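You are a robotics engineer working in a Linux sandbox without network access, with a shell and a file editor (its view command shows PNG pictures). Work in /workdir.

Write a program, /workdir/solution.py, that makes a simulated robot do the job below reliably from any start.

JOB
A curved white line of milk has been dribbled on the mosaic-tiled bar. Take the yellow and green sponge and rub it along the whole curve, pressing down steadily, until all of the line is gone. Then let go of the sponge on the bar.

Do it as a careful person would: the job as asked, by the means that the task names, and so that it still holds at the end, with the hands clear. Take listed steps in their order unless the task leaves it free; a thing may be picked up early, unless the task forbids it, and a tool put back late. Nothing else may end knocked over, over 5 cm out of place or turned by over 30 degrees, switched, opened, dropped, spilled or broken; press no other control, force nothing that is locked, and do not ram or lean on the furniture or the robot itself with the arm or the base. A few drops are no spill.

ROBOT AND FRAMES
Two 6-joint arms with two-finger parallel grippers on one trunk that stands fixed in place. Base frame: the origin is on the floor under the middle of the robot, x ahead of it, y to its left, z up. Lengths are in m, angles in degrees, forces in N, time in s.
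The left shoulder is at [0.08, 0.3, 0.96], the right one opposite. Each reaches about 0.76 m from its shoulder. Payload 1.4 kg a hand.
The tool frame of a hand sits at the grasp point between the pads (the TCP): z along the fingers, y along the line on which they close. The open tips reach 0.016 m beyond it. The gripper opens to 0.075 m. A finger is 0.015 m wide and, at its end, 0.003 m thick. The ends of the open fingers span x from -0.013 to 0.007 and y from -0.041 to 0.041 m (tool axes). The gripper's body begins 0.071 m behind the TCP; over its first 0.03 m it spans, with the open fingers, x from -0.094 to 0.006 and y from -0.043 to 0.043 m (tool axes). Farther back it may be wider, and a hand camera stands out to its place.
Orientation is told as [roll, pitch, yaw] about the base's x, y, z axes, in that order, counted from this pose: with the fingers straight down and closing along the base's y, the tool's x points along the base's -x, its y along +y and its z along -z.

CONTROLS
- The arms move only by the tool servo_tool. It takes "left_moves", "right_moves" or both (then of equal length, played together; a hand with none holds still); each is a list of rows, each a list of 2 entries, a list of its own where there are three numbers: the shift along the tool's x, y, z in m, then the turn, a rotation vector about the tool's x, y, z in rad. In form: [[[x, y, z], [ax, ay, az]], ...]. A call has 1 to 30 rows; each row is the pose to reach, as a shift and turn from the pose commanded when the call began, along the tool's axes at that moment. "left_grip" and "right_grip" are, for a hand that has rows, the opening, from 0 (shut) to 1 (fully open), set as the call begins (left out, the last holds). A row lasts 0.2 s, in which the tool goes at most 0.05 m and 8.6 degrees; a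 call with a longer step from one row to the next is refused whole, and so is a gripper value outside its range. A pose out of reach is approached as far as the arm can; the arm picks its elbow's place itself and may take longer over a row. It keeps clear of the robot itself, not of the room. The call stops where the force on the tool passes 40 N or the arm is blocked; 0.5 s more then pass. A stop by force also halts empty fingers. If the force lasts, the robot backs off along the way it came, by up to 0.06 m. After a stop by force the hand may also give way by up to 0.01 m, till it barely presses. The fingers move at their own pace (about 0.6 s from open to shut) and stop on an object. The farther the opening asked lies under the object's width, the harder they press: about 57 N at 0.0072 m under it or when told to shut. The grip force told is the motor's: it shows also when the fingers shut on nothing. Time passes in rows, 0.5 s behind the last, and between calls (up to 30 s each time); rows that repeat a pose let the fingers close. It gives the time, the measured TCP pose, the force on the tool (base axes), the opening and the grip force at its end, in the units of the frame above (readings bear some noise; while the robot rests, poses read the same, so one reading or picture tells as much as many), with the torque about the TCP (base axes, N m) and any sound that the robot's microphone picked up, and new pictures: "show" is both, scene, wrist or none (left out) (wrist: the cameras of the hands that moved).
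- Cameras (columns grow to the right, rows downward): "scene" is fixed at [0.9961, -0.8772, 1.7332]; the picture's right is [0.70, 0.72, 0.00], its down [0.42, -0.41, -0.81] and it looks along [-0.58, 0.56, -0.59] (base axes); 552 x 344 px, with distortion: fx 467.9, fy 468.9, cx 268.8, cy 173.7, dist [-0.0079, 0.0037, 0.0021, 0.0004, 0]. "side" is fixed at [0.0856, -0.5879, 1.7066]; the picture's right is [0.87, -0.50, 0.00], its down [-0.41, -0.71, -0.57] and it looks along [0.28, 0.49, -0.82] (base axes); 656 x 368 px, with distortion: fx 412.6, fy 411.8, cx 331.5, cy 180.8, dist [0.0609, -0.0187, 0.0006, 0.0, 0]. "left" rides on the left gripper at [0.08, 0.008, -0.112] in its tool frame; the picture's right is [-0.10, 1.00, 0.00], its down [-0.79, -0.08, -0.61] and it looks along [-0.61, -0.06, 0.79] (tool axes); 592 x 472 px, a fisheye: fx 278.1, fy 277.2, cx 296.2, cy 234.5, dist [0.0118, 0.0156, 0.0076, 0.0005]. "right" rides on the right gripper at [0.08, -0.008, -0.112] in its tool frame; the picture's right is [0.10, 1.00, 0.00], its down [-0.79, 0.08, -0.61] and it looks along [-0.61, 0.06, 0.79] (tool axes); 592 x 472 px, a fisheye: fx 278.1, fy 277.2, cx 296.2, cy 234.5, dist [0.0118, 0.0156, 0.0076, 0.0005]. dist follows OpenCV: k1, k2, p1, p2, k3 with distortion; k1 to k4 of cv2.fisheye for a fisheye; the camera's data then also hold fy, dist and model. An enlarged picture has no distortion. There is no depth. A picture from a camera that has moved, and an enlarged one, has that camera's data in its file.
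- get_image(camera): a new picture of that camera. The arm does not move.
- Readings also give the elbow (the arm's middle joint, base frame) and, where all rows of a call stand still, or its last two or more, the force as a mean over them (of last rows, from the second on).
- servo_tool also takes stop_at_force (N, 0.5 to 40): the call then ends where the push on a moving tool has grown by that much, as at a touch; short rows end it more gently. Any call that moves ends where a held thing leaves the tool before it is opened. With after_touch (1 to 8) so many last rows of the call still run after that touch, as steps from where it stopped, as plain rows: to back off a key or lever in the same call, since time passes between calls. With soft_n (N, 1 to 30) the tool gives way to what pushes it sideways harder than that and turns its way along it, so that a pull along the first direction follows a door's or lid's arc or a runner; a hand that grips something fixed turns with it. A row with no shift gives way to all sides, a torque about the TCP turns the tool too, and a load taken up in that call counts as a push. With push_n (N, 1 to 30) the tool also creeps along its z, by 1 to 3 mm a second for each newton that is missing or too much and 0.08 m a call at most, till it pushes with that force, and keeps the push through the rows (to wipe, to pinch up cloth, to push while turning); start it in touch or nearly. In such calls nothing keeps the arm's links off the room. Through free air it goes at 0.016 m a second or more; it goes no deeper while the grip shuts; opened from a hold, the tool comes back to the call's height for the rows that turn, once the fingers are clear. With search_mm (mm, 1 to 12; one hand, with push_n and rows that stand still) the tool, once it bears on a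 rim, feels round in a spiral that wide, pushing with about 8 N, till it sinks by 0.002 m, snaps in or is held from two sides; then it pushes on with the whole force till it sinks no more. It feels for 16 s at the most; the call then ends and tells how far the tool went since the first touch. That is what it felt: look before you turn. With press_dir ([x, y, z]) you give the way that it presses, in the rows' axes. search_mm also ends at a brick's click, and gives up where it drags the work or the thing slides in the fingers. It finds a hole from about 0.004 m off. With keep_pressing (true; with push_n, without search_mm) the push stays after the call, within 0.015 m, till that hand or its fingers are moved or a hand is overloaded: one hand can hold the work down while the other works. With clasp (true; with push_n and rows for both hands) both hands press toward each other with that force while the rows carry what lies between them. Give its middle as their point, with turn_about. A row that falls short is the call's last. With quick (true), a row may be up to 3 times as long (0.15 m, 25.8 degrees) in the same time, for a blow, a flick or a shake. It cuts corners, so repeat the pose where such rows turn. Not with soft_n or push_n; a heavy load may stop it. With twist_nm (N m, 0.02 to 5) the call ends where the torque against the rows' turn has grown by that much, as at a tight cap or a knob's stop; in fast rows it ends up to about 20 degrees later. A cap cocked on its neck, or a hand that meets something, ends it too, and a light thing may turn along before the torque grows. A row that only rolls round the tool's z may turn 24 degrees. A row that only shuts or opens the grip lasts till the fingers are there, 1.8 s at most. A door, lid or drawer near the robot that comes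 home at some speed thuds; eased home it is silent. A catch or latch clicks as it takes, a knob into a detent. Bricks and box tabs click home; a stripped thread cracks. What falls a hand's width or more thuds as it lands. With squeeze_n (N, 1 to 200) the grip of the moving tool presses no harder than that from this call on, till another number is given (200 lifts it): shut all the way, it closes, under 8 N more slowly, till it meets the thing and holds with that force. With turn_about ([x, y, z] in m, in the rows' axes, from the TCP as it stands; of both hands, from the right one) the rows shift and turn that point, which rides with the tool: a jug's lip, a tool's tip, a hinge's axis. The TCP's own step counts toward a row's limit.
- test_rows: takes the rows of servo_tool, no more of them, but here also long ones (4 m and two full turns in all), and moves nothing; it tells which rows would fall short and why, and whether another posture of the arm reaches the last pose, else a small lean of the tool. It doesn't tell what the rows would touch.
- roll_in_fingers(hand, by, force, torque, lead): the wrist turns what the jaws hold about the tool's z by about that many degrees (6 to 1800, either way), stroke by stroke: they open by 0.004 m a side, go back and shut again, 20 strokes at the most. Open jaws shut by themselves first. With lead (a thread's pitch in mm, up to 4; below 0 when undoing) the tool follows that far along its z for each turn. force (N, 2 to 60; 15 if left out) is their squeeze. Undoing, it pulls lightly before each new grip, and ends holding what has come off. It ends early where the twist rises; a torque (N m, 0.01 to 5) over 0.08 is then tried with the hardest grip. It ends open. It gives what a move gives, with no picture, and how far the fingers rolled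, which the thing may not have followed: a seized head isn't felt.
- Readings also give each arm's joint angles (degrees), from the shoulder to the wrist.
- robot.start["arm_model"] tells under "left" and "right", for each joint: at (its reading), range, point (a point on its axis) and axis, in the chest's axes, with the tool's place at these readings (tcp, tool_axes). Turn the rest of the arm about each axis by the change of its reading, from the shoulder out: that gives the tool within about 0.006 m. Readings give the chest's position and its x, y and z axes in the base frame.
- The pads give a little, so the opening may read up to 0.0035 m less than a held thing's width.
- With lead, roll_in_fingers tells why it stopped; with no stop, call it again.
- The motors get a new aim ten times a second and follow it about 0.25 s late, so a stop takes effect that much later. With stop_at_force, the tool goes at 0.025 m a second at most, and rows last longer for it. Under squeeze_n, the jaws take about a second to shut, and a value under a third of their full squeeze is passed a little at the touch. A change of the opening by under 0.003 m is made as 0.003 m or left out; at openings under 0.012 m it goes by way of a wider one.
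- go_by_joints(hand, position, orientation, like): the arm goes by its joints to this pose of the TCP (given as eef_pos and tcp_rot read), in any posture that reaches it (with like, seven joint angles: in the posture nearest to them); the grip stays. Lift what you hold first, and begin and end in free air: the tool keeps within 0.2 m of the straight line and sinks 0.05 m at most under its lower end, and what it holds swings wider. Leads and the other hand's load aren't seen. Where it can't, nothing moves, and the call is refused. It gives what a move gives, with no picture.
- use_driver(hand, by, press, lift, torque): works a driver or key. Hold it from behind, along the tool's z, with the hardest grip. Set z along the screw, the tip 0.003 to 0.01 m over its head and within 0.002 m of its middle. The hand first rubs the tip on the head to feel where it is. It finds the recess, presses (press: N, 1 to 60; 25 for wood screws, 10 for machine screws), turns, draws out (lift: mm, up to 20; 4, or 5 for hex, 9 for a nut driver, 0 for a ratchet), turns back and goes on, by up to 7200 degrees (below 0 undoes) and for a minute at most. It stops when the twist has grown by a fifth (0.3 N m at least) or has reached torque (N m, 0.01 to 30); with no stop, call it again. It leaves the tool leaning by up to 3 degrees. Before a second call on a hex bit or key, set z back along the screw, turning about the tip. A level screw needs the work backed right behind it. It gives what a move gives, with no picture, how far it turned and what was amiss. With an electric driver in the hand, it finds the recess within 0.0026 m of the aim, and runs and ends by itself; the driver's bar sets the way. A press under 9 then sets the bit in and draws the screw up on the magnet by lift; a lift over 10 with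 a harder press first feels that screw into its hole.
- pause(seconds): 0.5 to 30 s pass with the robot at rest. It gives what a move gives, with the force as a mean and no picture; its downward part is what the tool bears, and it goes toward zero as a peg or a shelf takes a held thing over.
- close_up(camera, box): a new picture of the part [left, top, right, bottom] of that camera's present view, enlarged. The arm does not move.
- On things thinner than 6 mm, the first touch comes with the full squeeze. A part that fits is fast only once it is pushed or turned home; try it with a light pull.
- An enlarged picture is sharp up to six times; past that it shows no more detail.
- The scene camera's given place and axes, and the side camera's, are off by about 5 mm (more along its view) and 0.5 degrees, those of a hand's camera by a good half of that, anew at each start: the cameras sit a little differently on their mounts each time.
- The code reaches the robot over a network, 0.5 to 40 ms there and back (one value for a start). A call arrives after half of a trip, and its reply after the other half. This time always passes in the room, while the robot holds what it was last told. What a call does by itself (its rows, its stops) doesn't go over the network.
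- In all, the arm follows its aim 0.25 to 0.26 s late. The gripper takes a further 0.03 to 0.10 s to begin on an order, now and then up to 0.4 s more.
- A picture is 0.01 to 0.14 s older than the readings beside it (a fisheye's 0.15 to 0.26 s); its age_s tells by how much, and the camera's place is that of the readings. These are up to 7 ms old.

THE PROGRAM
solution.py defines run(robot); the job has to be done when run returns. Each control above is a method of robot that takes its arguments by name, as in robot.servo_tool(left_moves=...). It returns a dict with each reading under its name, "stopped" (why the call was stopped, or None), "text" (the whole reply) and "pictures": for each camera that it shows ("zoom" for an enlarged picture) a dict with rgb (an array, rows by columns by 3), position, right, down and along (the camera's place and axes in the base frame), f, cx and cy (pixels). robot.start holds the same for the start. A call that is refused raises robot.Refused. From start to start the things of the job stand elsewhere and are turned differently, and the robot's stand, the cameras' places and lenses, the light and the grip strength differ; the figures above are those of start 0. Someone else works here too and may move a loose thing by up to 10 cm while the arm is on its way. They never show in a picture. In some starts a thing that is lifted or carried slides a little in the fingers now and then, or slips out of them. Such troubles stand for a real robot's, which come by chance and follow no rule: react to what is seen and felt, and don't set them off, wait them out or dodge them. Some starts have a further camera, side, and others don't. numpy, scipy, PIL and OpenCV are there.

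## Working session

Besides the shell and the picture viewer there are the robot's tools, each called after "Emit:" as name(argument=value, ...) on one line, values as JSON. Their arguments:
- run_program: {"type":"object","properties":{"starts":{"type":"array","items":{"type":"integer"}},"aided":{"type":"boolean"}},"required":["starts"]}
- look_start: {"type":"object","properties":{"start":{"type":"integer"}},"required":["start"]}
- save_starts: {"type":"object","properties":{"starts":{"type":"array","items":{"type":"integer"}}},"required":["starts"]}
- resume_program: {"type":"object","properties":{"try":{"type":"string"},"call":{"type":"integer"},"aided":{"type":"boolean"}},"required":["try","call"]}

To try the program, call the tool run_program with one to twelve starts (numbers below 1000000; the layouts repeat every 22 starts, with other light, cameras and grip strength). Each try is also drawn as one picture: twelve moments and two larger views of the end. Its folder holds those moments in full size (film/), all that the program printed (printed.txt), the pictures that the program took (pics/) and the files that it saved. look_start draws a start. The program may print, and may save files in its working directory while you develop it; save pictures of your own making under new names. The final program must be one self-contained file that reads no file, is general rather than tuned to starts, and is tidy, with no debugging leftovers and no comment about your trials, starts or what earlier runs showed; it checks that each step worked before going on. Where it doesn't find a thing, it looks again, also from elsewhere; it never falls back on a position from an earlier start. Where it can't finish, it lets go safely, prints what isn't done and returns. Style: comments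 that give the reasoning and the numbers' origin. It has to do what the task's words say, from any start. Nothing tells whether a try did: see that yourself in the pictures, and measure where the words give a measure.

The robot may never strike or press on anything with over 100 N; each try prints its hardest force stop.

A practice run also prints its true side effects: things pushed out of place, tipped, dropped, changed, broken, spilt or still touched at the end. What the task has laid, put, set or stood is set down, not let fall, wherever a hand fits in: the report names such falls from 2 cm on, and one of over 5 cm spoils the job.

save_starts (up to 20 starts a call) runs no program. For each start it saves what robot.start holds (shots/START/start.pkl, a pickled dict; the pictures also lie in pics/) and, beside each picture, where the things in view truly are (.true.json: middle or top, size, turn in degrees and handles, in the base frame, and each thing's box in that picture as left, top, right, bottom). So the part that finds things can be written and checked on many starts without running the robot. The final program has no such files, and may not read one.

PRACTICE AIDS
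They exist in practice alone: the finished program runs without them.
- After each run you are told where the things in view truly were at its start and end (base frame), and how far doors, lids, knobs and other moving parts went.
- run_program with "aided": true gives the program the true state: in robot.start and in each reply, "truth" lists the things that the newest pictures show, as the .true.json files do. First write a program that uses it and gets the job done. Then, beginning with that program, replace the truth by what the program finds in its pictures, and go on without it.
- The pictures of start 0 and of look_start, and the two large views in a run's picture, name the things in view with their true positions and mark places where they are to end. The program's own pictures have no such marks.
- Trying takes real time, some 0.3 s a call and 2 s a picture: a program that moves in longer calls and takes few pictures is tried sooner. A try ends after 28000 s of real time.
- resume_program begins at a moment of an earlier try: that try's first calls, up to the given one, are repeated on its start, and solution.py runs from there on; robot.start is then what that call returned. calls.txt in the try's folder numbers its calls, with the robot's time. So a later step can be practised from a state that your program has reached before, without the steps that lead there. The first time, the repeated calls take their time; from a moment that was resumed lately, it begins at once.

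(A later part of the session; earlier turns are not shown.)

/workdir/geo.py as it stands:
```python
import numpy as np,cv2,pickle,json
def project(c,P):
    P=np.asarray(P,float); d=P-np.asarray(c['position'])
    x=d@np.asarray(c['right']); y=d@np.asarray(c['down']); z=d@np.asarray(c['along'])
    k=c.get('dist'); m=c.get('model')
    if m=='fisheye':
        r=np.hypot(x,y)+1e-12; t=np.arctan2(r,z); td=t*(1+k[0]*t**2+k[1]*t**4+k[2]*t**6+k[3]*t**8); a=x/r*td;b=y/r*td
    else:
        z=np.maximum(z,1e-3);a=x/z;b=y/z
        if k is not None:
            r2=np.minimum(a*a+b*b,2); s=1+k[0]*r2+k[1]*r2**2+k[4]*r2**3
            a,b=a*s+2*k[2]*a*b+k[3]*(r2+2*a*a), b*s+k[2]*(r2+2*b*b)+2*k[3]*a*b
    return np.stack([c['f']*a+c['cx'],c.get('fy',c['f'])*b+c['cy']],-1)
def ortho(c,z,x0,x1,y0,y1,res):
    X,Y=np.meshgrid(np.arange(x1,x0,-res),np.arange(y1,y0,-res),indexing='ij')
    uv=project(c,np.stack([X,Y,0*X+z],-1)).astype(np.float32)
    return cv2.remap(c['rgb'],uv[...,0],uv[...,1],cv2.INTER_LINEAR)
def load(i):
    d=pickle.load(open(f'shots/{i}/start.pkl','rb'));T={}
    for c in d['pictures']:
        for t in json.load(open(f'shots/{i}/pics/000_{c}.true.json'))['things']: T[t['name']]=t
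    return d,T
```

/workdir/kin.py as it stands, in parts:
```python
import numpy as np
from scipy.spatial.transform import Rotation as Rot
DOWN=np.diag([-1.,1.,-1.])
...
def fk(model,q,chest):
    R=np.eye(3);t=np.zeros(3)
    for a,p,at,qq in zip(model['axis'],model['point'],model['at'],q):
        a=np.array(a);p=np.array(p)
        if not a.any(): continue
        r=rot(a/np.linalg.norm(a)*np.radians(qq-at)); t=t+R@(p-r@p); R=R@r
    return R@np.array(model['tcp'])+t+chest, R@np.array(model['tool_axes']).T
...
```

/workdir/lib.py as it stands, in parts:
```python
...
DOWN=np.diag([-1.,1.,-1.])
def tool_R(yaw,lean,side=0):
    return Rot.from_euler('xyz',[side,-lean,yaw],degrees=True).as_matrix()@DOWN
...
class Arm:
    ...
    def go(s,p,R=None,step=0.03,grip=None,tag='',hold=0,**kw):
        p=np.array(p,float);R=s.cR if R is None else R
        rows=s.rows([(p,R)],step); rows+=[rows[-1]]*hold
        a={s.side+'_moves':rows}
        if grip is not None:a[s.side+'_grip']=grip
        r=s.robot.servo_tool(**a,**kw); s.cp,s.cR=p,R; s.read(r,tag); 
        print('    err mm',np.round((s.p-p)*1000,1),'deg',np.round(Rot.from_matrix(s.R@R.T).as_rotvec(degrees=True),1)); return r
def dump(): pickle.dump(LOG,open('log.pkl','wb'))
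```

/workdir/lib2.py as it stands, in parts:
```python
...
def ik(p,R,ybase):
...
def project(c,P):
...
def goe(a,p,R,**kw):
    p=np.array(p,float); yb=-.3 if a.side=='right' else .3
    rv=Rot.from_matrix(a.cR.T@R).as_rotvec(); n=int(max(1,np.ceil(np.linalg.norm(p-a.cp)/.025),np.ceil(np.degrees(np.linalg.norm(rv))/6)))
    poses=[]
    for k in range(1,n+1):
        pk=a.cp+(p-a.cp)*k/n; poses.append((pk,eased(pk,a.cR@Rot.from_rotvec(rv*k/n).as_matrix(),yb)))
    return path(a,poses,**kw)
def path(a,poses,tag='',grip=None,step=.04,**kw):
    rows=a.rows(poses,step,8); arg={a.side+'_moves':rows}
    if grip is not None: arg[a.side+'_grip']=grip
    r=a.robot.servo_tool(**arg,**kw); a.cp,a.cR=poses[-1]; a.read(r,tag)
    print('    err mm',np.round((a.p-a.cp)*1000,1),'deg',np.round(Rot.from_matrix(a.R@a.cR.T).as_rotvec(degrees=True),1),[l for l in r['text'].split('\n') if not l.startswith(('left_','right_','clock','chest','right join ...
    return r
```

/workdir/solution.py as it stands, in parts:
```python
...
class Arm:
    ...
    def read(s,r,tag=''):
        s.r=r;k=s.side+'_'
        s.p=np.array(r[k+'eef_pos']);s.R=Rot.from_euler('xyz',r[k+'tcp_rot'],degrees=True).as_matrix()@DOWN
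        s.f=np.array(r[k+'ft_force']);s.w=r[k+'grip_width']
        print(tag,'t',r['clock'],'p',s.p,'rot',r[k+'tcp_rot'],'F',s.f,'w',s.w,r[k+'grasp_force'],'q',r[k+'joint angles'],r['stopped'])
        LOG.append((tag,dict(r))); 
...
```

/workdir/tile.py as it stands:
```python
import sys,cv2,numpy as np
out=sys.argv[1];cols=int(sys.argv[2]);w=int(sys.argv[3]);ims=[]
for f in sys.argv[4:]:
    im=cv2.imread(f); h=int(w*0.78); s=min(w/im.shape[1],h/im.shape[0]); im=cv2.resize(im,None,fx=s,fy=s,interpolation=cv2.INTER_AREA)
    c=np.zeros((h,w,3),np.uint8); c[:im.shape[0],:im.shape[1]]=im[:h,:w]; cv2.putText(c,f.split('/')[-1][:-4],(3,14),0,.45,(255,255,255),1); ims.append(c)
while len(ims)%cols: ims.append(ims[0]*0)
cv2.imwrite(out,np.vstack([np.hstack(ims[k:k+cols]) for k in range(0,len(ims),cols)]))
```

View /workdir/v/a.png

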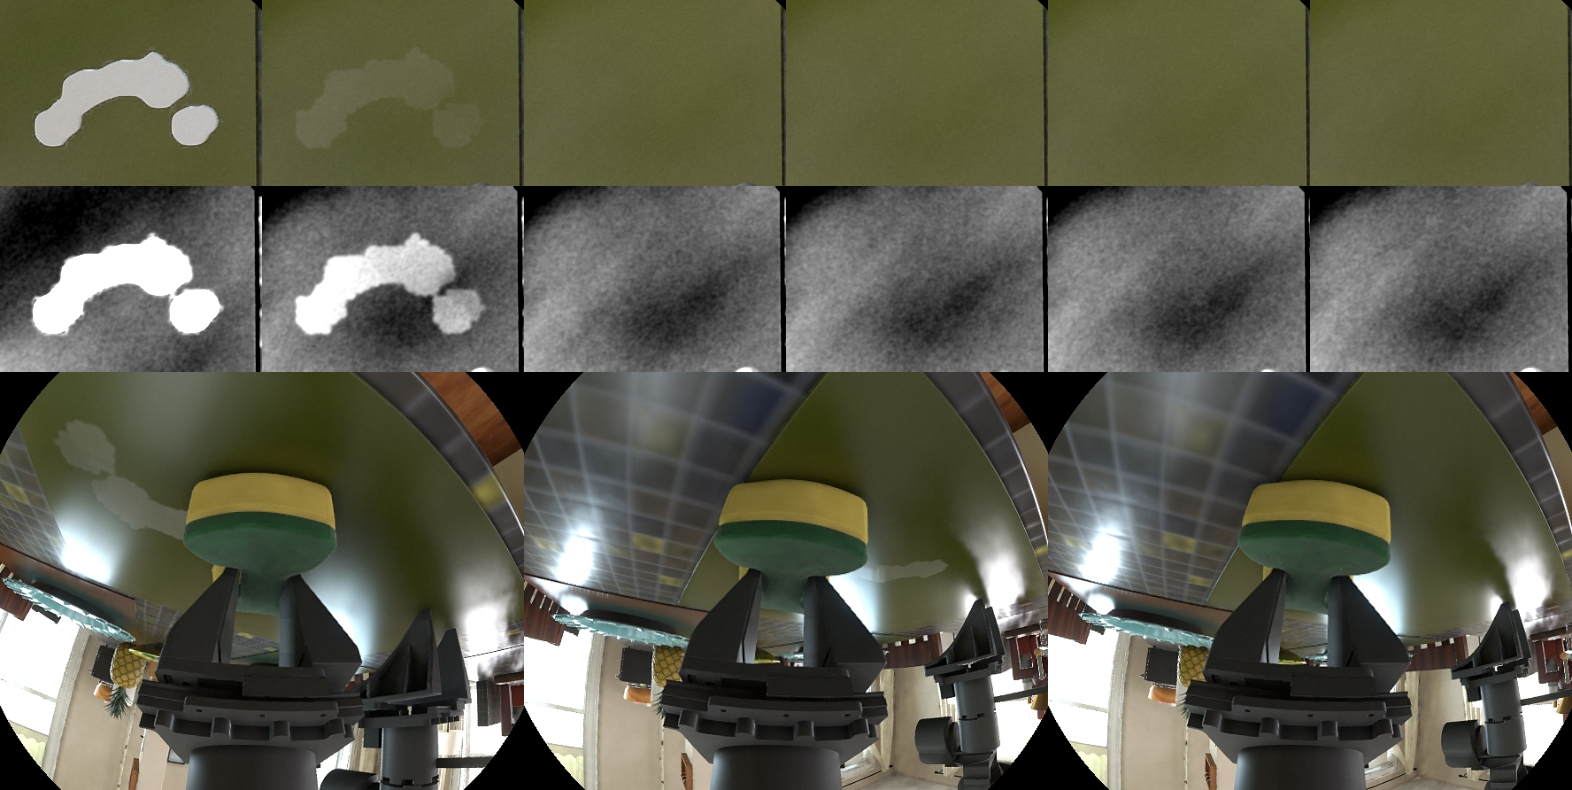

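```bash
cd /workdir; python3 - <<'E'
import pickle,numpy as np
from kin import *
L=pickle.load(open('runs/006_start0/log.pkl','rb'))
m=L[0][1]['arm_model']['right']; ch=np.array([0,0,.96]); idx=[0,1,3,4,5,6]
def jac(q):
    p,R=fk(m,q,ch);J=[]
    for i in idx:
        q2=np.array(q,float);q2[i]+=.01;p2,R2=fk(m,q2,ch);J.append(np.r_[p2-p,Rot.from_matrix(R2@R.T).as_rotvec()]/np.radians(.01))
    return np.array(J).T
C=np.array([[.415,-.085],[.41,.055]]);chd=(C[1]-C[0])/np.linalg.norm(C[1]-C[0]);k=0
np.set_printoptions(precision=2,suppress=True,linewidth=150)
for t,r in L:
    if t=='wipe':
        d=1 if k%2==0 else -1;k+=1
        cp=np.r_[C[1 if d>0 else 0]+d*.027*chd+[-.008,-.003],.907]
        qc=ik(cp,tool_R(25,20),-.3)[:6]
        R=Rot.from_euler('xyz',r['right_tcp_rot'],degrees=True).as_matrix()@DOWN
        qm=ik(np.array(r['right_eef_pos']),R,-.3)[:6]; dq=qm-qc; dq[4]*=-1
        tau=jac(r['right_joint angles']).T@np.r_[r['right_ft_force'],r['right_ft_torque']]
        if k<7: print('dq',dq,'tau',tau,'K',tau/np.radians(dq),r['right_ft_force'],r['right_ft_torque'])
E
cat > e5.py <<'E'
def run(robot):
    a=Arm(robot,'right')
    S=[t for t in robot.start['truth'] if t['name']=='sponge'][0]
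    p=np.array(S['centre']); az=np.arctan2(p[1]+.3,p[0]-.06); u=np.array([np.cos(az),np.sin(az),0])
    a.go(a.p+[-.01,0,.1],tool_R(0,5),tag='rise')
    goe(a,[.42,-.18,1.2],tool_R(10,45),show='both',tag='look')
    G=tool_R(np.degrees(az),38); P=p*[1,1,0]-u*.012
    goe(a,P+[0,0,.99],G,grip=.35,show='both',tag='hover')
    a.go(P+[0,0,.965],G,step=.01,show='both',tag='near')
    pd=(G.T@np.array([0,0,-1.])).tolist()
    path(a,[(a.cp,G)]*8,push_n=3,press_dir=pd,show='both',tag='press')
    path(a,[(a.cp-u*.11,G)],step=.008,push_n=3,press_dir=pd,show='both',tag='drag')
    a.go(a.cp+[0,0,.08],G,step=.01,show='both',tag='up')
    print(a.r['truth'][0])
    dump()
E
cat lib.py lib2.py e5.py > solution.py
```

```text
dq [-1.67 -3.15 -1.22  0.11  5.54 -1.75] tau [-2.13 -2.44  0.38  2.06  0.94 -0.42] K [  73.15   44.24  -17.95 1081.86    9.74   13.91] [-4.0, -9.8, 5.3] [-0.1, -0.1, 0.03]
dq [ 1.03 -1.47 -2.76 -7.72 -2.7   1.37] tau [ 1.18 -3.29 -4.12 -2.04 -0.56  0.24] K [ 65.15 128.09  85.6   15.15  11.96  10.09] [3.6, 5.3, 7.4] [0.12, -0.02, -0.04]
dq [-1.86 -3.17 -1.05  0.06  6.24 -2.33] tau [-2.79 -2.68  0.07  1.84  1.21 -0.48] K [  86.01   48.39   -3.84 1681.78   11.14   11.84] [-2.5, -10.0, 5.8] [-0.14, -0.12, 0.03]
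dq [ 0.66 -1.3  -3.18 -7.08 -2.03  0.72] tau [ 1.42 -3.48 -4.45 -2.19 -0.6   0.21] K [123.56 153.4   80.22  17.71  16.94  16.97] [4.1, 6.1, 8.0] [0.03, 0.02, -0.02]
dq [-1.85 -3.08 -1.15  0.26  6.18 -2.3 ] tau [-2.61 -2.89  0.09  2.01  1.12 -0.5 ] K [ 80.52  53.67  -4.37 445.15  10.35  12.33] [-3.2, -10.3, 6.3] [-0.12, -0.06, 0.06]
dq [ 0.82 -1.28 -3.2  -6.99 -2.21  0.77] tau [ 0.66 -3.68 -4.31 -1.97 -0.32  0.19] K [ 46.5  164.48  77.04  16.16   8.37  14.11] [3.8, 4.1, 8.5] [0.05, 0.01, -0.07]
```

Emit:
run_program(starts=[9], aided=true)

```text
start 9: the program ran to its end; ended at 16 s after 7 calls; force stops 0; side effects: wing sponge tipped; picture: runs/007_start9/film.png
truly, at the start (base frame, m): sponge middle [0.634, -0.136, 0.929]; placemat middle [0.545, 0.257, 0.914], turned -90.0 degrees
truly, at the end (base frame, m): sponge middle [0.59, -0.153, 0.946]; placemat middle [0.545, 0.257, 0.914], turned -90.0 degrees
 t 0.0 p [ 0.3987 -0.3006  0.8852] rot [0.3, -0.4, 0.1] F [-0.3 -0.3  0. ] w 0.075 0.0 q [-0.2, 26.7, 0.0, 93.2, 59.7, 89.7, -0.3] None
rise t 1.4 p [ 0.3887 -0.3012  0.9785] rot [0.2, -4.0, 0.0] F [ 0.  -0.2 -2. ] w 0.075 0.0 q [-0.3, 18.5, 0.0, 82.7, 74.7, 89.8, -0.3] None
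    err mm [ 0.  -0.6 -6.7] deg [0.2 1.  0. ]
look t 3.9 p [ 0.4215 -0.1804  1.2001] rot [0.3, -45.1, 10.0] F [-4.  -3.  -8.1] w 0.075 0.0 q [20.6, 10.4, 0.0, 47.2, 77.7, 97.2, 7.6] None
    err mm [ 1.5 -0.4  0.1] deg [ 0.2 -0.1  0.2] [] [[0.634, -0.136, 0.929], [0.545, 0.257, 0.914]]
hover t 7.0 p [ 0.6204 -0.1373  0.9939] rot [-0.2, -39.5, 15.9] F [-2.1 -0.2 -1. ] w 0.0262 0.0 q [16.3, 51.6, 0.0, 32.9, 56.1, 90.5, 0.3] None
    err mm [-2.1  2.   3.9] deg [-0.  -0.5 -0.2] [] [[0.634, -0.136, 0.929], [0.545, 0.257, 0.914], [0.96, -0.05, 0.932], [0.97, -0.048, 0.914]]
near t 8.2 p [ 0.623  -0.1384  0.9672] rot [-0.1, -38.6, 15.7] F [8.6 2.9 4.4] w 0.0262 0.1 q [16.1, 50.5, 0.0, 40.7, 50.1, 90.4, 0.3] None
    err mm [0.5 0.9 2.2] deg [ 0.1 -0.6 -0.3]
press t 10.3 p [ 0.6231 -0.1385  0.9664] rot [-0.1, -39.1, 15.9] F [-0.4  0.4  1.8] w 0.0262 0.0 q [16.0, 49.7, 0.0, 42.7, 48.5, 90.1, 0.1] None
    err mm [0.6 0.8 1.4] deg [ 0.2 -1.1 -0.1] [] [[0.635, -0.136, 0.929], [0.545, 0.257, 0.914], [0.96, -0.05, 0.932], [0.97, -0.048, 0.914]]
drag t 13.7 p [ 0.5224 -0.1677  0.936 ] rot [0.0, -38.8, 15.8] F [5.7 2.4 1.8] w 0.0262 0.0 q [16.0, 21.8, 0.0, 94.4, 25.0, 90.1, 0.1] None
    err mm [  5.7   1.8 -29. ] deg [ 0.2 -0.8 -0.1] [] [[0.59, -0.153, 0.946], [0.545, 0.257, 0.914]]
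up t 15.8 p [ 0.517  -0.1701  1.0089] rot [0.0, -37.5, 15.8] F [-1.   0.6 -3. ] w 0.0262 0.1 q [15.9, 20.5, 0.0, 79.0, 43.1, 90.1, 0.1] None
    err mm [  0.3  -0.6 -36.1] deg [-0.1  0.5 -0.1]
{'name': 'sponge', 'centre': [0.59, -0.153, 0.946], 'corners': [[0.619, -0.192, 0.926], [0.589, -0.104, 0.927], [0.56, -0.113, 0.965], [0.59, -0.202, 0.964]], 'top_z': 0.978}
```

```bash
cd /workdir; P=runs/007_start9/pics; python3 tile.py v/a.png 4 420 $P/002_right.png $P/00[4-6]_right.png  $P/00[4-7]_scene.png
```

```text
(no output)
```

View /workdir/v/a.png

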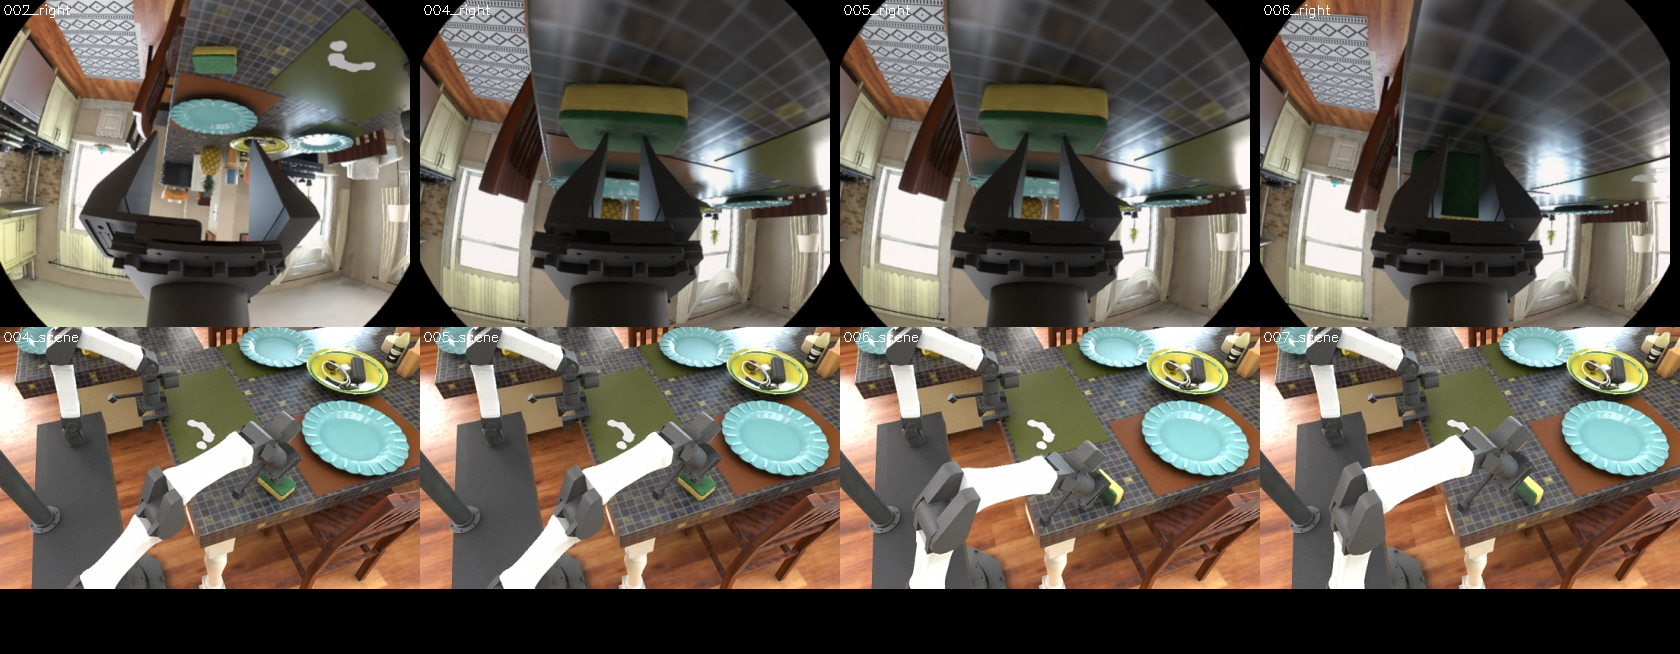

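```bash
cd /workdir; python3 - <<'E'
from man import *
from kin import DOWN
rows=[]
for i in [0,3,6,7,8,10,11,12,13,17,19,20,22,25,28,29,30,32,33,34,35]:
    d,T=load(i); c=d['pictures']['right']; p=np.array(d['right_eef_pos']); R=Rot.from_euler('xyz',d['right_tcp_rot'],degrees=True).as_matrix()@DOWN
    if i<8: print(i,np.round(R.T@(c['position']-p),4),np.round(R.T@c['along'],3),c['f'],c['cx'],c['cy'],c['rgb'].shape)
    cr=[]
    for s in(-1,1):
        uv=project(c,p+R@np.array([0.0,s*.0375,.016]))
        M=np.array([[3,0,-3*uv[0]+60],[0,3,-3*uv[1]+60]]); im=cv2.warpAffine(c['rgb'],M,(120,120),flags=cv2.INTER_CUBIC)
        im=(255*(im/255.)**.6).astype(np.uint8); cv2.drawMarker(im,(60,60),(0,255,0),0,10,1); cr.append(im)
    rows.append(np.hstack(cr))
cv2.imwrite('v/a.png',np.vstack([np.hstack(rows[k:k+7]) for k in range(0,21,7)])[...,::-1])
E
```

```text
0 [ 0.0805 -0.0072 -0.112 ] [-0.609  0.061  0.79 ] 278.1 296.2 234.5 (472, 592, 3)
3 [ 0.0804 -0.0084 -0.1115] [-0.61   0.059  0.79 ] 278.1 296.2 234.5 (472, 592, 3)
6 [ 0.0796 -0.008  -0.1115] [-0.61   0.059  0.79 ] 278.1 296.2 234.5 (472, 592, 3)
7 [ 0.0801 -0.0087 -0.1116] [-0.609  0.06   0.791] 278.1 296.2 234.5 (472, 592, 3)
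```

View /workdir/v/a.png

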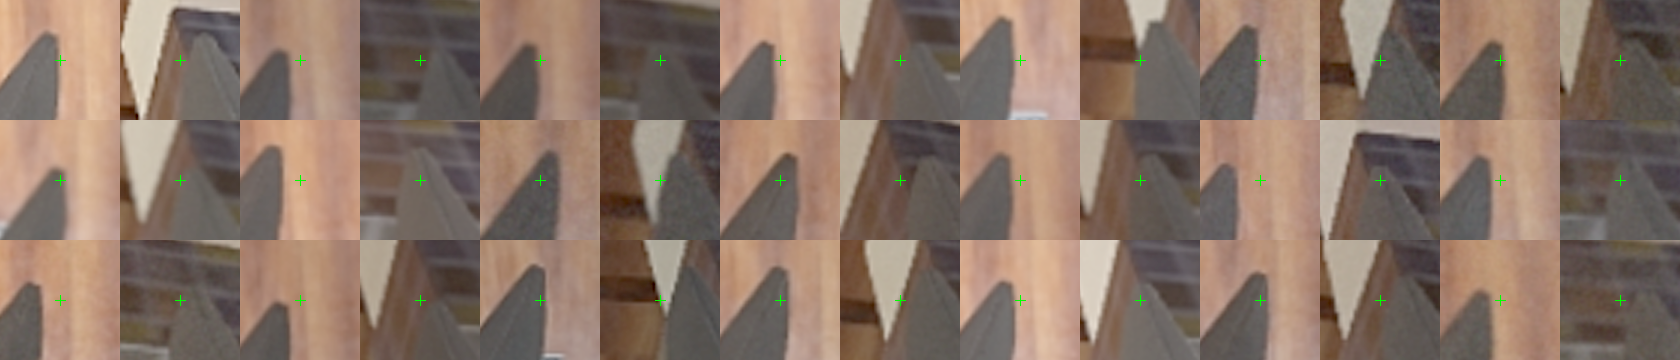

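```bash
cd /workdir; mkdir -p src; cat > src/a_head.py <<'E'
"""Wipe a curved line of milk off the bar with the sponge, then put the sponge down.

The milk lies on a loose placemat, so one hand pins the mat while the other rubs.
The arms are soft and their readings are degrees off, so every hand picture is
first levelled on the bar's tile grid, and the strokes allow for the arm's give.
"""
import cv2
import numpy as np
from scipy import ndimage, optimize
from scipy.spatial.transform import Rotation

# Sizes of the furniture and the things, in m. Their places are found anew each time.
BAR_Z = 0.913                 # top of the tiles
MAT_Z = BAR_Z + 0.003         # top of a placemat
TILE = 0.025                  # pitch of the mosaic
SPONGE = np.array([0.09, 0.06])
SPONGE_TOP = BAR_Z + 0.032
PAD = 0.008                   # the green scouring layer on top of the yellow foam

# The gripper and the arm's links, from the data sheet and robot.start["arm_model"].
TIP = 0.016                   # fingertips beyond the TCP
OPENING = 0.075
TURRET = {"left": np.array([0.06, 0.3, 0.96]), "right": np.array([0.06, -0.3, 0.96])}
SHOULDER, UPPER_ARM, FOREARM, WRIST = 0.02, 0.264, 0.2523, 0.0738
WRIST_TO_TCP = np.array([0.0433, 0.0, 0.1666])      # tool axes
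FOREARM_KINK = np.radians(13.8)                     # elbow reading of the straight arm
# Degrees: turret, shoulder, elbow bend, wrist pitch, wrist yaw, roll. They lie a few
# degrees inside the true ends, and keep the elbow from locking straight.
JOINT_LOW = np.radians([-140, -80, 14, -85, -80, -113])
JOINT_HIGH = np.radians([140, 110, 150, 85, 80, 113])

UP = np.array([0.0, 0.0, 1.0])
FINGERS_DOWN = np.diag([-1.0, 1.0, -1.0])


class Unfinished(Exception):
    """The job cannot go on; the message says what is left undone."""


E
cat > src/b_kin.py <<'E'
# ---------------------------------------------------------------- kinematics

def at(xy, z):
    return np.array([xy[0], xy[1], z])


def heading(angle):
    return np.array([np.cos(angle), np.sin(angle), 0.0])


def turn(rotvec):
    return Rotation.from_rotvec(rotvec).as_matrix()


def attitude(yaw, lean):
    """Tool axes with the fingers leaning towards `yaw`; they still close level."""
    return turn(yaw * UP) @ turn([0, -lean, 0]) @ FINGERS_DOWN


def bearing(side, point):
    """Direction from an arm's turret to a point."""
    return np.arctan2(point[1] - TURRET[side][1], point[0] - TURRET[side][0])


def forward(side, q):
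    """TCP pose for joint angles (rad, in the order of JOINT_LOW)."""
    out = heading(q[0])
    angles = np.cumsum([q[1], q[2], q[3] + FOREARM_KINK])
    links = [np.sin(a) * out + np.cos(a) * UP for a in angles]
    wrist = TURRET[side] + SHOULDER * out + np.dot([UPPER_ARM, FOREARM, WRIST], links)
    axes = Rotation.from_euler("ZY", [q[0], angles[2]]) * Rotation.from_euler("XZ", [-q[4], q[5]])
    return wrist + axes.apply(WRIST_TO_TCP), axes.as_matrix()


def inverse(side, position, axes):
    """Joint angles (elbow up) for a TCP pose, or None if it is out of reach."""
    wrist = position - axes @ WRIST_TO_TCP - TURRET[side]
    turret = np.arctan2(wrist[1], wrist[0])
    local = turn(-turret * UP) @ axes
    pitch = np.arctan2(local[0, 2], local[2, 2]) % (2 * np.pi)
    out = np.hypot(wrist[0], wrist[1]) - SHOULDER - WRIST * np.sin(pitch)
    up = wrist[2] - WRIST * np.cos(pitch)
    cosine = (out ** 2 + up ** 2 - UPPER_ARM ** 2 - FOREARM ** 2) / (2 * UPPER_ARM * FOREARM)
    if abs(cosine) > 1:
        return None
    bend = np.arccos(cosine)
    shoulder = np.arctan2(out, up) - np.arctan2(FOREARM * np.sin(bend), UPPER_ARM + FOREARM * cosine)
    return np.array([turret, shoulder, bend, pitch - shoulder - bend - FOREARM_KINK,
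                     np.arcsin(local[1, 2]), np.arctan2(local[1, 0], local[1, 1])])


def reachable(side, position, axes):
    q = inverse(side, position, axes)
    return q is not None and bool(np.all(q >= JOINT_LOW) and np.all(q <= JOINT_HIGH))


def pulled_in(side, position, axes):
    """The position, drawn towards the turret as far as the arm's reach demands."""
    inward = -heading(bearing(side, position))
    for short in np.arange(0, 0.15, 0.003):
        if reachable(side, position + short * inward, axes):
            return position + short * inward
    return position


def route(side, start, goal):
    """Poses along the straight line between two poses. Yaw and lean change evenly,
    so a held thing stays level; stretches beyond the joints' ends are bridged in
    joint space, because the controller ends a call at the first row out of reach."""
    ends = [Rotation.from_matrix(axes @ FINGERS_DOWN).as_euler("xyz") for _, axes in (start, goal)]
    # The roll cannot pass the turret's side, so yaw is counted from the bearing.
    for angles, (position, _) in zip(ends, (start, goal)):
        away = bearing(side, position)
        angles[2] = away + (angles[2] - away + np.pi) % (2 * np.pi) - np.pi
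    count = int(np.ceil(max(np.linalg.norm(goal[0] - start[0]) / 0.01,
                            np.abs(ends[1] - ends[0]).max() / 0.04, 1)))
    shares = np.linspace(0, 1, count + 1)
    poses = [(start[0] + s * (goal[0] - start[0]),
              Rotation.from_euler("xyz", ends[0] + s * (ends[1] - ends[0])).as_matrix() @ FINGERS_DOWN)
             for s in shares]
    joints = {i: inverse(side, *pose) for i, pose in enumerate(poses)
              if i in (0, count) or reachable(side, *pose)}
    known = [i for i, q in joints.items() if q is not None]
    for i in range(1, count):
        if i not in known and known:
            poses[i] = forward(side, [np.interp(i, known, q) for q in zip(*map(joints.get, known))])
    return poses[1:]


E
cat > src/d_arm.py <<'E'
# ---------------------------------------------------------------- arms

class Arm:
    """One arm. Poses are (position, axes). Rows count from the commanded pose, which
    the robot does not report, so it is tracked here."""

    def __init__(self, robot, side):
        self.robot, self.side = robot, side
        self.tilt, self.rise = np.eye(3), 0.0    # true pose less read pose, from the tiles
        self.note(robot.start)
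        self.command = self.read

    def note(self, reply):
        angles = reply[f"{self.side}_tcp_rot"]
        self.read = (np.array(reply[f"{self.side}_eef_pos"]),
                     Rotation.from_euler("xyz", angles, degrees=True).as_matrix() @ FINGERS_DOWN)
        self.force = np.array(reply[f"{self.side}_ft_force"])
        self.width = reply[f"{self.side}_grip_width"]

    @property
    def pose(self):
        """Best knowledge of where the tool truly is."""
        return self.read[0] + self.rise * UP, self.tilt @ self.read[1]

    def as_read(self, position, axes):
        return position - self.rise * UP, self.tilt.T @ axes

    def play(self, poses, grip=None, push=None, **options):
        """Command one row per pose; True if the call ran to its end."""
        origin, axes = self.command
        options[f"{self.side}_moves"] = [
            [(axes.T @ (p - origin)).tolist(), Rotation.from_matrix(axes.T @ a).as_rotvec().tolist()]
            for p, a in poses]
        if grip is not None:
            options[f"{self.side}_grip"] = grip
        if push is not None:
            options.update(push_n=push, press_dir=(axes.T @ -UP).tolist())
        reply = self.robot.servo_tool(**options)
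        self.note(reply)
        complete = not reply["stopped"] and "out of reach" not in reply["text"]
        self.command = poses[-1] if complete else self.read
        return complete

    def follow(self, poses, speed, **options):
        """Run through closely spaced poses at `speed` (m/s). A row lasts 0.2 s and may
        turn 8.6 degrees; 0.12 rad stays under that. A call takes 30 rows."""
        poses = [self.command] + list(poses)
        places = np.array([p for p, _ in poses])
        turns = Rotation.from_matrix([a for _, a in poses])
        cost = np.maximum(np.linalg.norm(np.diff(places, axis=0), axis=1) / (0.2 * speed),
                          (turns[:-1].inv() * turns[1:]).magnitude() / 0.12)
        clock = np.append(0, np.cumsum(cost + 1e-6))
        ticks = np.linspace(0, clock[-1], int(np.ceil(clock[-1])) + 1)[1:]
        rows = list(zip(np.transpose([np.interp(ticks, clock, c) for c in places.T]),
                        Slerp(clock, turns)(ticks).as_matrix()))
        return all(self.play(rows[i:i + 30], **options) for i in range(0, len(rows), 30))

    def move(self, position, axes, speed=0.15, **options):
        """Go through free air to a true pose."""
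        goal = self.as_read(position, axes)
        goal = pulled_in(self.side, *goal), goal[1]
        return self.follow(route(self.side, self.command, goal), speed, **options)

    def nudge(self, position, axes, speed=0.05):
        """A short move that also makes up for how far the tool now rests off its command."""
        position, axes = self.as_read(position, axes)
        goal = self.command[0] + position - self.read[0], axes @ self.read[1].T @ self.command[1]
        return self.follow(route(self.side, self.command, goal), speed)

E
sed -i 's/import Rotation$/import Rotation, Slerp/' src/a_head.py
cat > e6.py <<'E'

def run(robot):
    import pickle
    arms=[Arm(robot,s) for s in('right','left')]; out={}
    M=[t for t in robot.start['truth'] if t['name']=='placemat'][0]['centre']; S=[t for t in robot.start['truth'] if t['name']=='sponge'][0]
    milk=np.array(M)+[-.055,-.12,0]
    def snap(a,tag):
        r=robot.get_image(camera=a.side); out[tag+a.side]=(r['pictures'][a.side],a.read); print(tag,a.side,np.round(a.read[0]-a.command[0],4),[k for k in r if k.endswith('pos')])
    for a in arms:
        s=1 if a.side=='left' else -1
        print(a.move(at(a.read[0],max(a.read[0][2],1.0)),a.read[1]))
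        print(a.move(np.array([.38,s*.28,1.2]),attitude(-s*.3,.7)))
    for a in arms: snap(a,'survey')
    out['scene']=robot.get_image(camera='scene')['pictures']['scene']
    for a in arms:
        s=1 if a.side=='left' else -1
        y=bearing(a.side,milk); print(a.move(at(milk+heading(y)*.02,1.1),attitude(y,.6))); snap(a,'close')
        a.move(np.array([.38,s*.28,1.2]),attitude(-s*.3,.7))
    a=arms[0]; P=np.array(S['centre']); y=bearing('right',P); print(a.move(at(P,1.06),attitude(y,.6))); snap(a,'sponge')
    out['truth']=robot.start['truth']
    pickle.dump(out,open('log.pkl','wb'))
E
cat src/a_head.py src/b_kin.py src/d_arm.py e6.py > solution.py; python3 - <<'E'
from solution import *
import kin,geo
d,T=geo.load(0)
for q in [[10,40,46,50,20,30],[-20,60,26,60,-20,-100]]:
    p,R=forward('right',np.radians(q)); print(np.degrees(inverse('right',p,R)).round(2), kin.ik(p,R,-.3).round(1))
    p2,R2=kin.fk(d['arm_model']['right'],[q[0],q[1],0,q[2]+13.8,q[3],90-q[4],q[5]],np.array([0,0,.96])); print((p-p2).round(4),abs(R-R2).max())
E
```

```text
[10. 40. 46. 50. 20. 30.] [ 10.   40.   59.8  50.  110.   30.    0.5]
[ 0.0008 -0.0001  0.0003] 0.00011085333485505444
[ -20.   60.   26.   60.  -20. -100.] [ -20.    60.    39.8   60.    70.  -100.     0.5]
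[ 0.0003  0.0005 -0.0002] 5.680088166332142e-05
```

Emit:
run_program(starts=[1,2,3,4,6,9,10,13,15,16,18,29], aided=true)

```text
start 1: the program ran to its end; ended at 17 s after 15 calls; force stops 0; side effects: none; picture: runs/008_start1/film.png
truly, at the start (base frame, m): sponge middle [0.627, -0.196, 0.929]; placemat middle [0.645, 0.157, 0.914], turned -90.0 degrees
truly, at the end (base frame, m): sponge middle [0.627, -0.196, 0.929]; placemat middle [0.645, 0.157, 0.914], turned -90.0 degrees
True
True
True
True
survey right [ 0.0033 -0.0009 -0.0035] []
survey left [ 0.0023  0.0005 -0.0043] []
False
close right [0. 0. 0.] []
True
close left [0.0004 0.0009 0.0035] []
True
sponge right [-0.0016 -0.0007 -0.0006] []

start 2: the program ran to its end; ended at 20 s after 15 calls; force stops 0; side effects: none; picture: runs/008_start2/film.png
truly, at the start (base frame, m): sponge middle [0.594, -0.261, 0.929]; mug middle [0.129, 0.657, 0.961], turned -130.0 degrees; coffee bean jar middle [0.22, 0.79, 0.973], turned -90.0 degrees; ground coffee glass middle [0.36, 0.82, 0.951], turned -90.0 degrees; placemat middle [0.495, 0.157, 0.914], turned -90.0 degrees
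truly, at the end (base frame, m): sponge middle [0.594, -0.261, 0.929]; placemat middle [0.495, 0.157, 0.914], turned -90.0 degrees; fluted plate middle [0.91, -0.15, 0.932], turned -90.0 degrees; placemat middle [0.92, -0.148, 0.914], turned -90.0 degrees
True
True
True
True
survey right [ 0.0037  0.0015 -0.0023] []
survey left [-0.0009  0.0018 -0.0025] []
True
close right [-0.0008  0.0007 -0.0001] []
True
close left [0.0007 0.0019 0.0051] []
True
sponge right [ 0.0038 -0.001   0.0069] []

start 3: the program ran to its end; ended at 19 s after 15 calls; force stops 0; side effects: none; picture: runs/008_start3/film.png
truly, at the start (base frame, m): sponge middle [0.451, -0.287, 0.929]; placemat middle [0.495, 0.057, 0.914], turned -90.0 degrees; mug middle [0.129, 0.557, 0.961], turned -130.0 degrees; coffee bean jar middle [0.22, 0.69, 0.973], turned -90.0 degrees; ground coffee glass middle [0.36, 0.72, 0.951], turned -90.0 degrees
truly, at the end (base frame, m): sponge middle [0.451, -0.287, 0.929]; placemat middle [0.495, 0.057, 0.914], turned -90.0 degrees; mug middle [0.129, 0.557, 0.961], turned -130.0 degrees
True
True
True
True
survey right [-0.0011 -0.0018 -0.001 ] []
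survey left [ 0.0011 -0.0004 -0.0032] []
True
close right [-0.0007 -0.0016  0.0015] []
True
close left [0.0007 0.0008 0.0014] []
True
sponge right [-0.0004 -0.0005  0.0041] []

start 4: the program ran to its end; ended at 19 s after 15 calls; force stops 0; side effects: none; picture: runs/008_start4/film.png
truly, at the start (base frame, m): sponge middle [0.553, -0.332, 0.929]; placemat middle [0.545, 0.107, 0.914], turned -90.0 degrees; mug middle [0.179, 0.607, 0.961], turned -130.0 degrees; coffee bean jar middle [0.27, 0.74, 0.973], turned -90.0 degrees
truly, at the end (base frame, m): sponge middle [0.553, -0.332, 0.929]; placemat middle [0.545, 0.107, 0.914], turned -90.0 degrees; fluted plate middle [0.96, -0.2, 0.932], turned -90.0 degrees
True
True
True
True
survey right [ 0.0031 -0.0004  0.0004] []
survey left [ 0.0009 -0.0028 -0.0007] []
True
close right [-0.0009 -0.0014  0.0008] []
True
close left [ 0.0007 -0.0006  0.0033] []
True
sponge right [-0.0006  0.0012  0.0006] []

start 6: the program ran to its end; ended at 18 s after 15 calls; force stops 0; side effects: none; picture: runs/008_start6/film.png
truly, at the start (base frame, m): sponge middle [0.421, -0.213, 0.929]; mug middle [0.129, 0.557, 0.961], turned -130.0 degrees; placemat middle [0.495, 0.057, 0.914], turned -90.0 degrees; coffee bean jar middle [0.22, 0.69, 0.973], turned -90.0 degrees; ground coffee glass middle [0.36, 0.72, 0.951], turned -90.0 degrees
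truly, at the end (base frame, m): sponge middle [0.421, -0.213, 0.929]; placemat middle [0.495, 0.057, 0.914], turned -90.0 degrees; mug middle [0.129, 0.557, 0.961], turned -130.0 degrees
True
True
True
True
survey right [-0.0016 -0.0019 -0.0011] []
survey left [-0.0001  0.0003 -0.0046] []
True
close right [-0.0018 -0.0017  0.0026] []
True
close left [ 0.0014  0.0004 -0.0019] []
True
sponge right [-0.0019 -0.0013  0.0037] []

start 9: the program ran to its end; ended at 18 s after 15 calls; force stops 0; side effects: none; picture: runs/008_start9/film.png
truly, at the start (base frame, m): sponge middle [0.634, -0.136, 0.929]; placemat middle [0.545, 0.257, 0.914], turned -90.0 degrees
truly, at the end (base frame, m): sponge middle [0.634, -0.136, 0.929]; placemat middle [0.545, 0.257, 0.914], turned -90.0 degrees; fluted plate middle [0.96, -0.05, 0.932], turned -90.0 degrees
True
True
True
True
survey right [ 0.0038  0.0025 -0.0031] []
survey left [ 0.0003 -0.0005  0.0011] []
False
close right [0. 0. 0.] []
True
close left [-0.0017  0.0004  0.0057] []
True
sponge right [-0.0033  0.0023  0.002 ] []

start 10: the program ran to its end; ended at 20 s after 15 calls; force stops 0; side effects: none; picture: runs/008_start10/film.png
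truly, at the start (base frame, m): sponge middle [0.609, -0.318, 0.929]; placemat middle [0.495, 0.107, 0.914], turned -90.0 degrees; mug middle [0.129, 0.607, 0.961], turned -130.0 degrees
truly, at the end (base frame, m): sponge middle [0.609, -0.318, 0.929]; placemat middle [0.495, 0.107, 0.914], turned -90.0 degrees; fluted plate middle [0.91, -0.2, 0.932], turned -90.0 degrees; placemat middle [0.92, -0.198, 0.914], turned -90.0 degrees
True
True
True
True
survey right [-0.0014 -0.0015 -0.0046] []
survey left [ 0.0008 -0.0004 -0.0019] []
True
close right [-0.0011 -0.0025  0.0032] []
True
close left [-0.0001  0.0008  0.0033] []
True
sponge right [-0.0031  0.0028 -0.0057] []

start 13: the program ran to its end; ended at 19 s after 15 calls; force stops 0; side effects: none; picture: runs/008_start13/film.png
truly, at the start (base frame, m): sponge middle [0.623, -0.32, 0.929]; mug middle [0.129, 0.557, 0.961], turned -130.0 degrees; placemat middle [0.495, 0.057, 0.914], turned -90.0 degrees; coffee bean jar middle [0.22, 0.69, 0.973], turned -90.0 degrees; ground coffee glass middle [0.36, 0.72, 0.951], turned -90.0 degrees
truly, at the end (base frame, m): sponge middle [0.623, -0.32, 0.929]; fluted plate middle [0.91, -0.25, 0.932], turned -90.0 degrees; placemat middle [0.92, -0.248, 0.914], turned -90.0 degrees; placemat middle [0.495, 0.057, 0.914], turned -90.0 degrees; mug middle [0.129, 0.557, 0.961], turned -130.0 degrees
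True
True
True
True
survey right [-0.0024 -0.0008  0.0018] []
survey left [0.0001 0.0009 0.0009] []
True
close right [ 0.0012 -0.0008  0.0025] []
True
close left [-0.0003 -0.0006  0.0004] []
True
sponge right [0.0011 0.0001 0.0037] []

start 15: the program ran to its end; ended at 20 s after 15 calls; force stops 0; side effects: none; picture: runs/008_start15/film.png
truly, at the start (base frame, m): sponge middle [0.634, -0.322, 0.929]; placemat middle [0.545, 0.057, 0.914], turned -90.0 degrees
truly, at the end (base frame, m): sponge middle [0.634, -0.322, 0.929]; placemat middle [0.545, 0.057, 0.914], turned -90.0 degrees; fluted plate middle [0.96, -0.25, 0.932], turned -90.0 degrees; placemat middle [0.97, -0.248, 0.914], turned -90.0 degrees
True
True
True
True
survey right [-0.0009 -0.0006 -0.0003] []
survey left [-0.0001  0.0001 -0.0006] []
True
close right [-0.0004 -0.0015  0.0047] []
True
close left [0.0006 0.0002 0.0019] []
True
sponge right [-0.0009  0.002   0.0008] []

start 16: the program ran to its end; ended at 18 s after 15 calls; force stops 0; side effects: none; picture: runs/008_start16/film.png
truly, at the start (base frame, m): sponge middle [0.553, -0.024, 0.929]; placemat middle [0.545, 0.257, 0.914], turned -90.0 degrees
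truly, at the end (base frame, m): sponge middle [0.553, -0.024, 0.929]; placemat middle [0.545, 0.257, 0.914], turned -90.0 degrees
True
True
True
True
survey right [ 0.0019  0.0008 -0.0033] []
survey left [-0.0004  0.      0.0007] []
False
close right [0. 0. 0.] []
True
close left [-0.0016  0.001   0.0028] []
True
sponge right [-0.0008 -0.0017 -0.005 ] []

start 18: the program ran to its end; ended at 19 s after 15 calls; force stops 0; side effects: none; picture: runs/008_start18/film.png
truly, at the start (base frame, m): sponge middle [0.522, -0.317, 0.929]; mug middle [0.179, 0.557, 0.961], turned -130.0 degrees; placemat middle [0.545, 0.057, 0.914], turned -90.0 degrees; coffee bean jar middle [0.27, 0.69, 0.973], turned -90.0 degrees; ground coffee glass middle [0.41, 0.72, 0.951], turned -90.0 degrees
truly, at the end (base frame, m): sponge middle [0.522, -0.317, 0.929]; placemat middle [0.545, 0.057, 0.914], turned -90.0 degrees; mug middle [0.179, 0.557, 0.961], turned -130.0 degrees
True
True
True
True
survey right [ 0.0001  0.0008 -0.0007] []
survey left [-0.0016 -0.0001 -0.001 ] []
True
close right [-0.0014 -0.0038 -0.0014] []
True
close left [0.0008 0.0008 0.0038] []
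True
sponge right [-0.0046  0.0039  0.0005] []

start 29: the program ran to its end; ended at 18 s after 15 calls; force stops 0; side effects: none; picture: runs/008_start29/film.png
truly, at the start (base frame, m): sponge middle [0.434, -0.176, 0.929]; placemat middle [0.495, 0.107, 0.914], turned -90.0 degrees; mug middle [0.129, 0.607, 0.961], turned -130.0 degrees
truly, at the end (base frame, m): sponge middle [0.434, -0.176, 0.929]; placemat middle [0.495, 0.107, 0.914], turned -90.0 degrees
True
True
True
True
survey right [-0.0011 -0.0021 -0.0007] []
survey left [-0.0006 -0.001  -0.0021] []
True
close right [ 0.0018 -0.0003  0.004 ] []
True
close left [-0.0004  0.0006  0.0025] []
True
sponge right [-0.0033 -0.0002  0.0045] []
```

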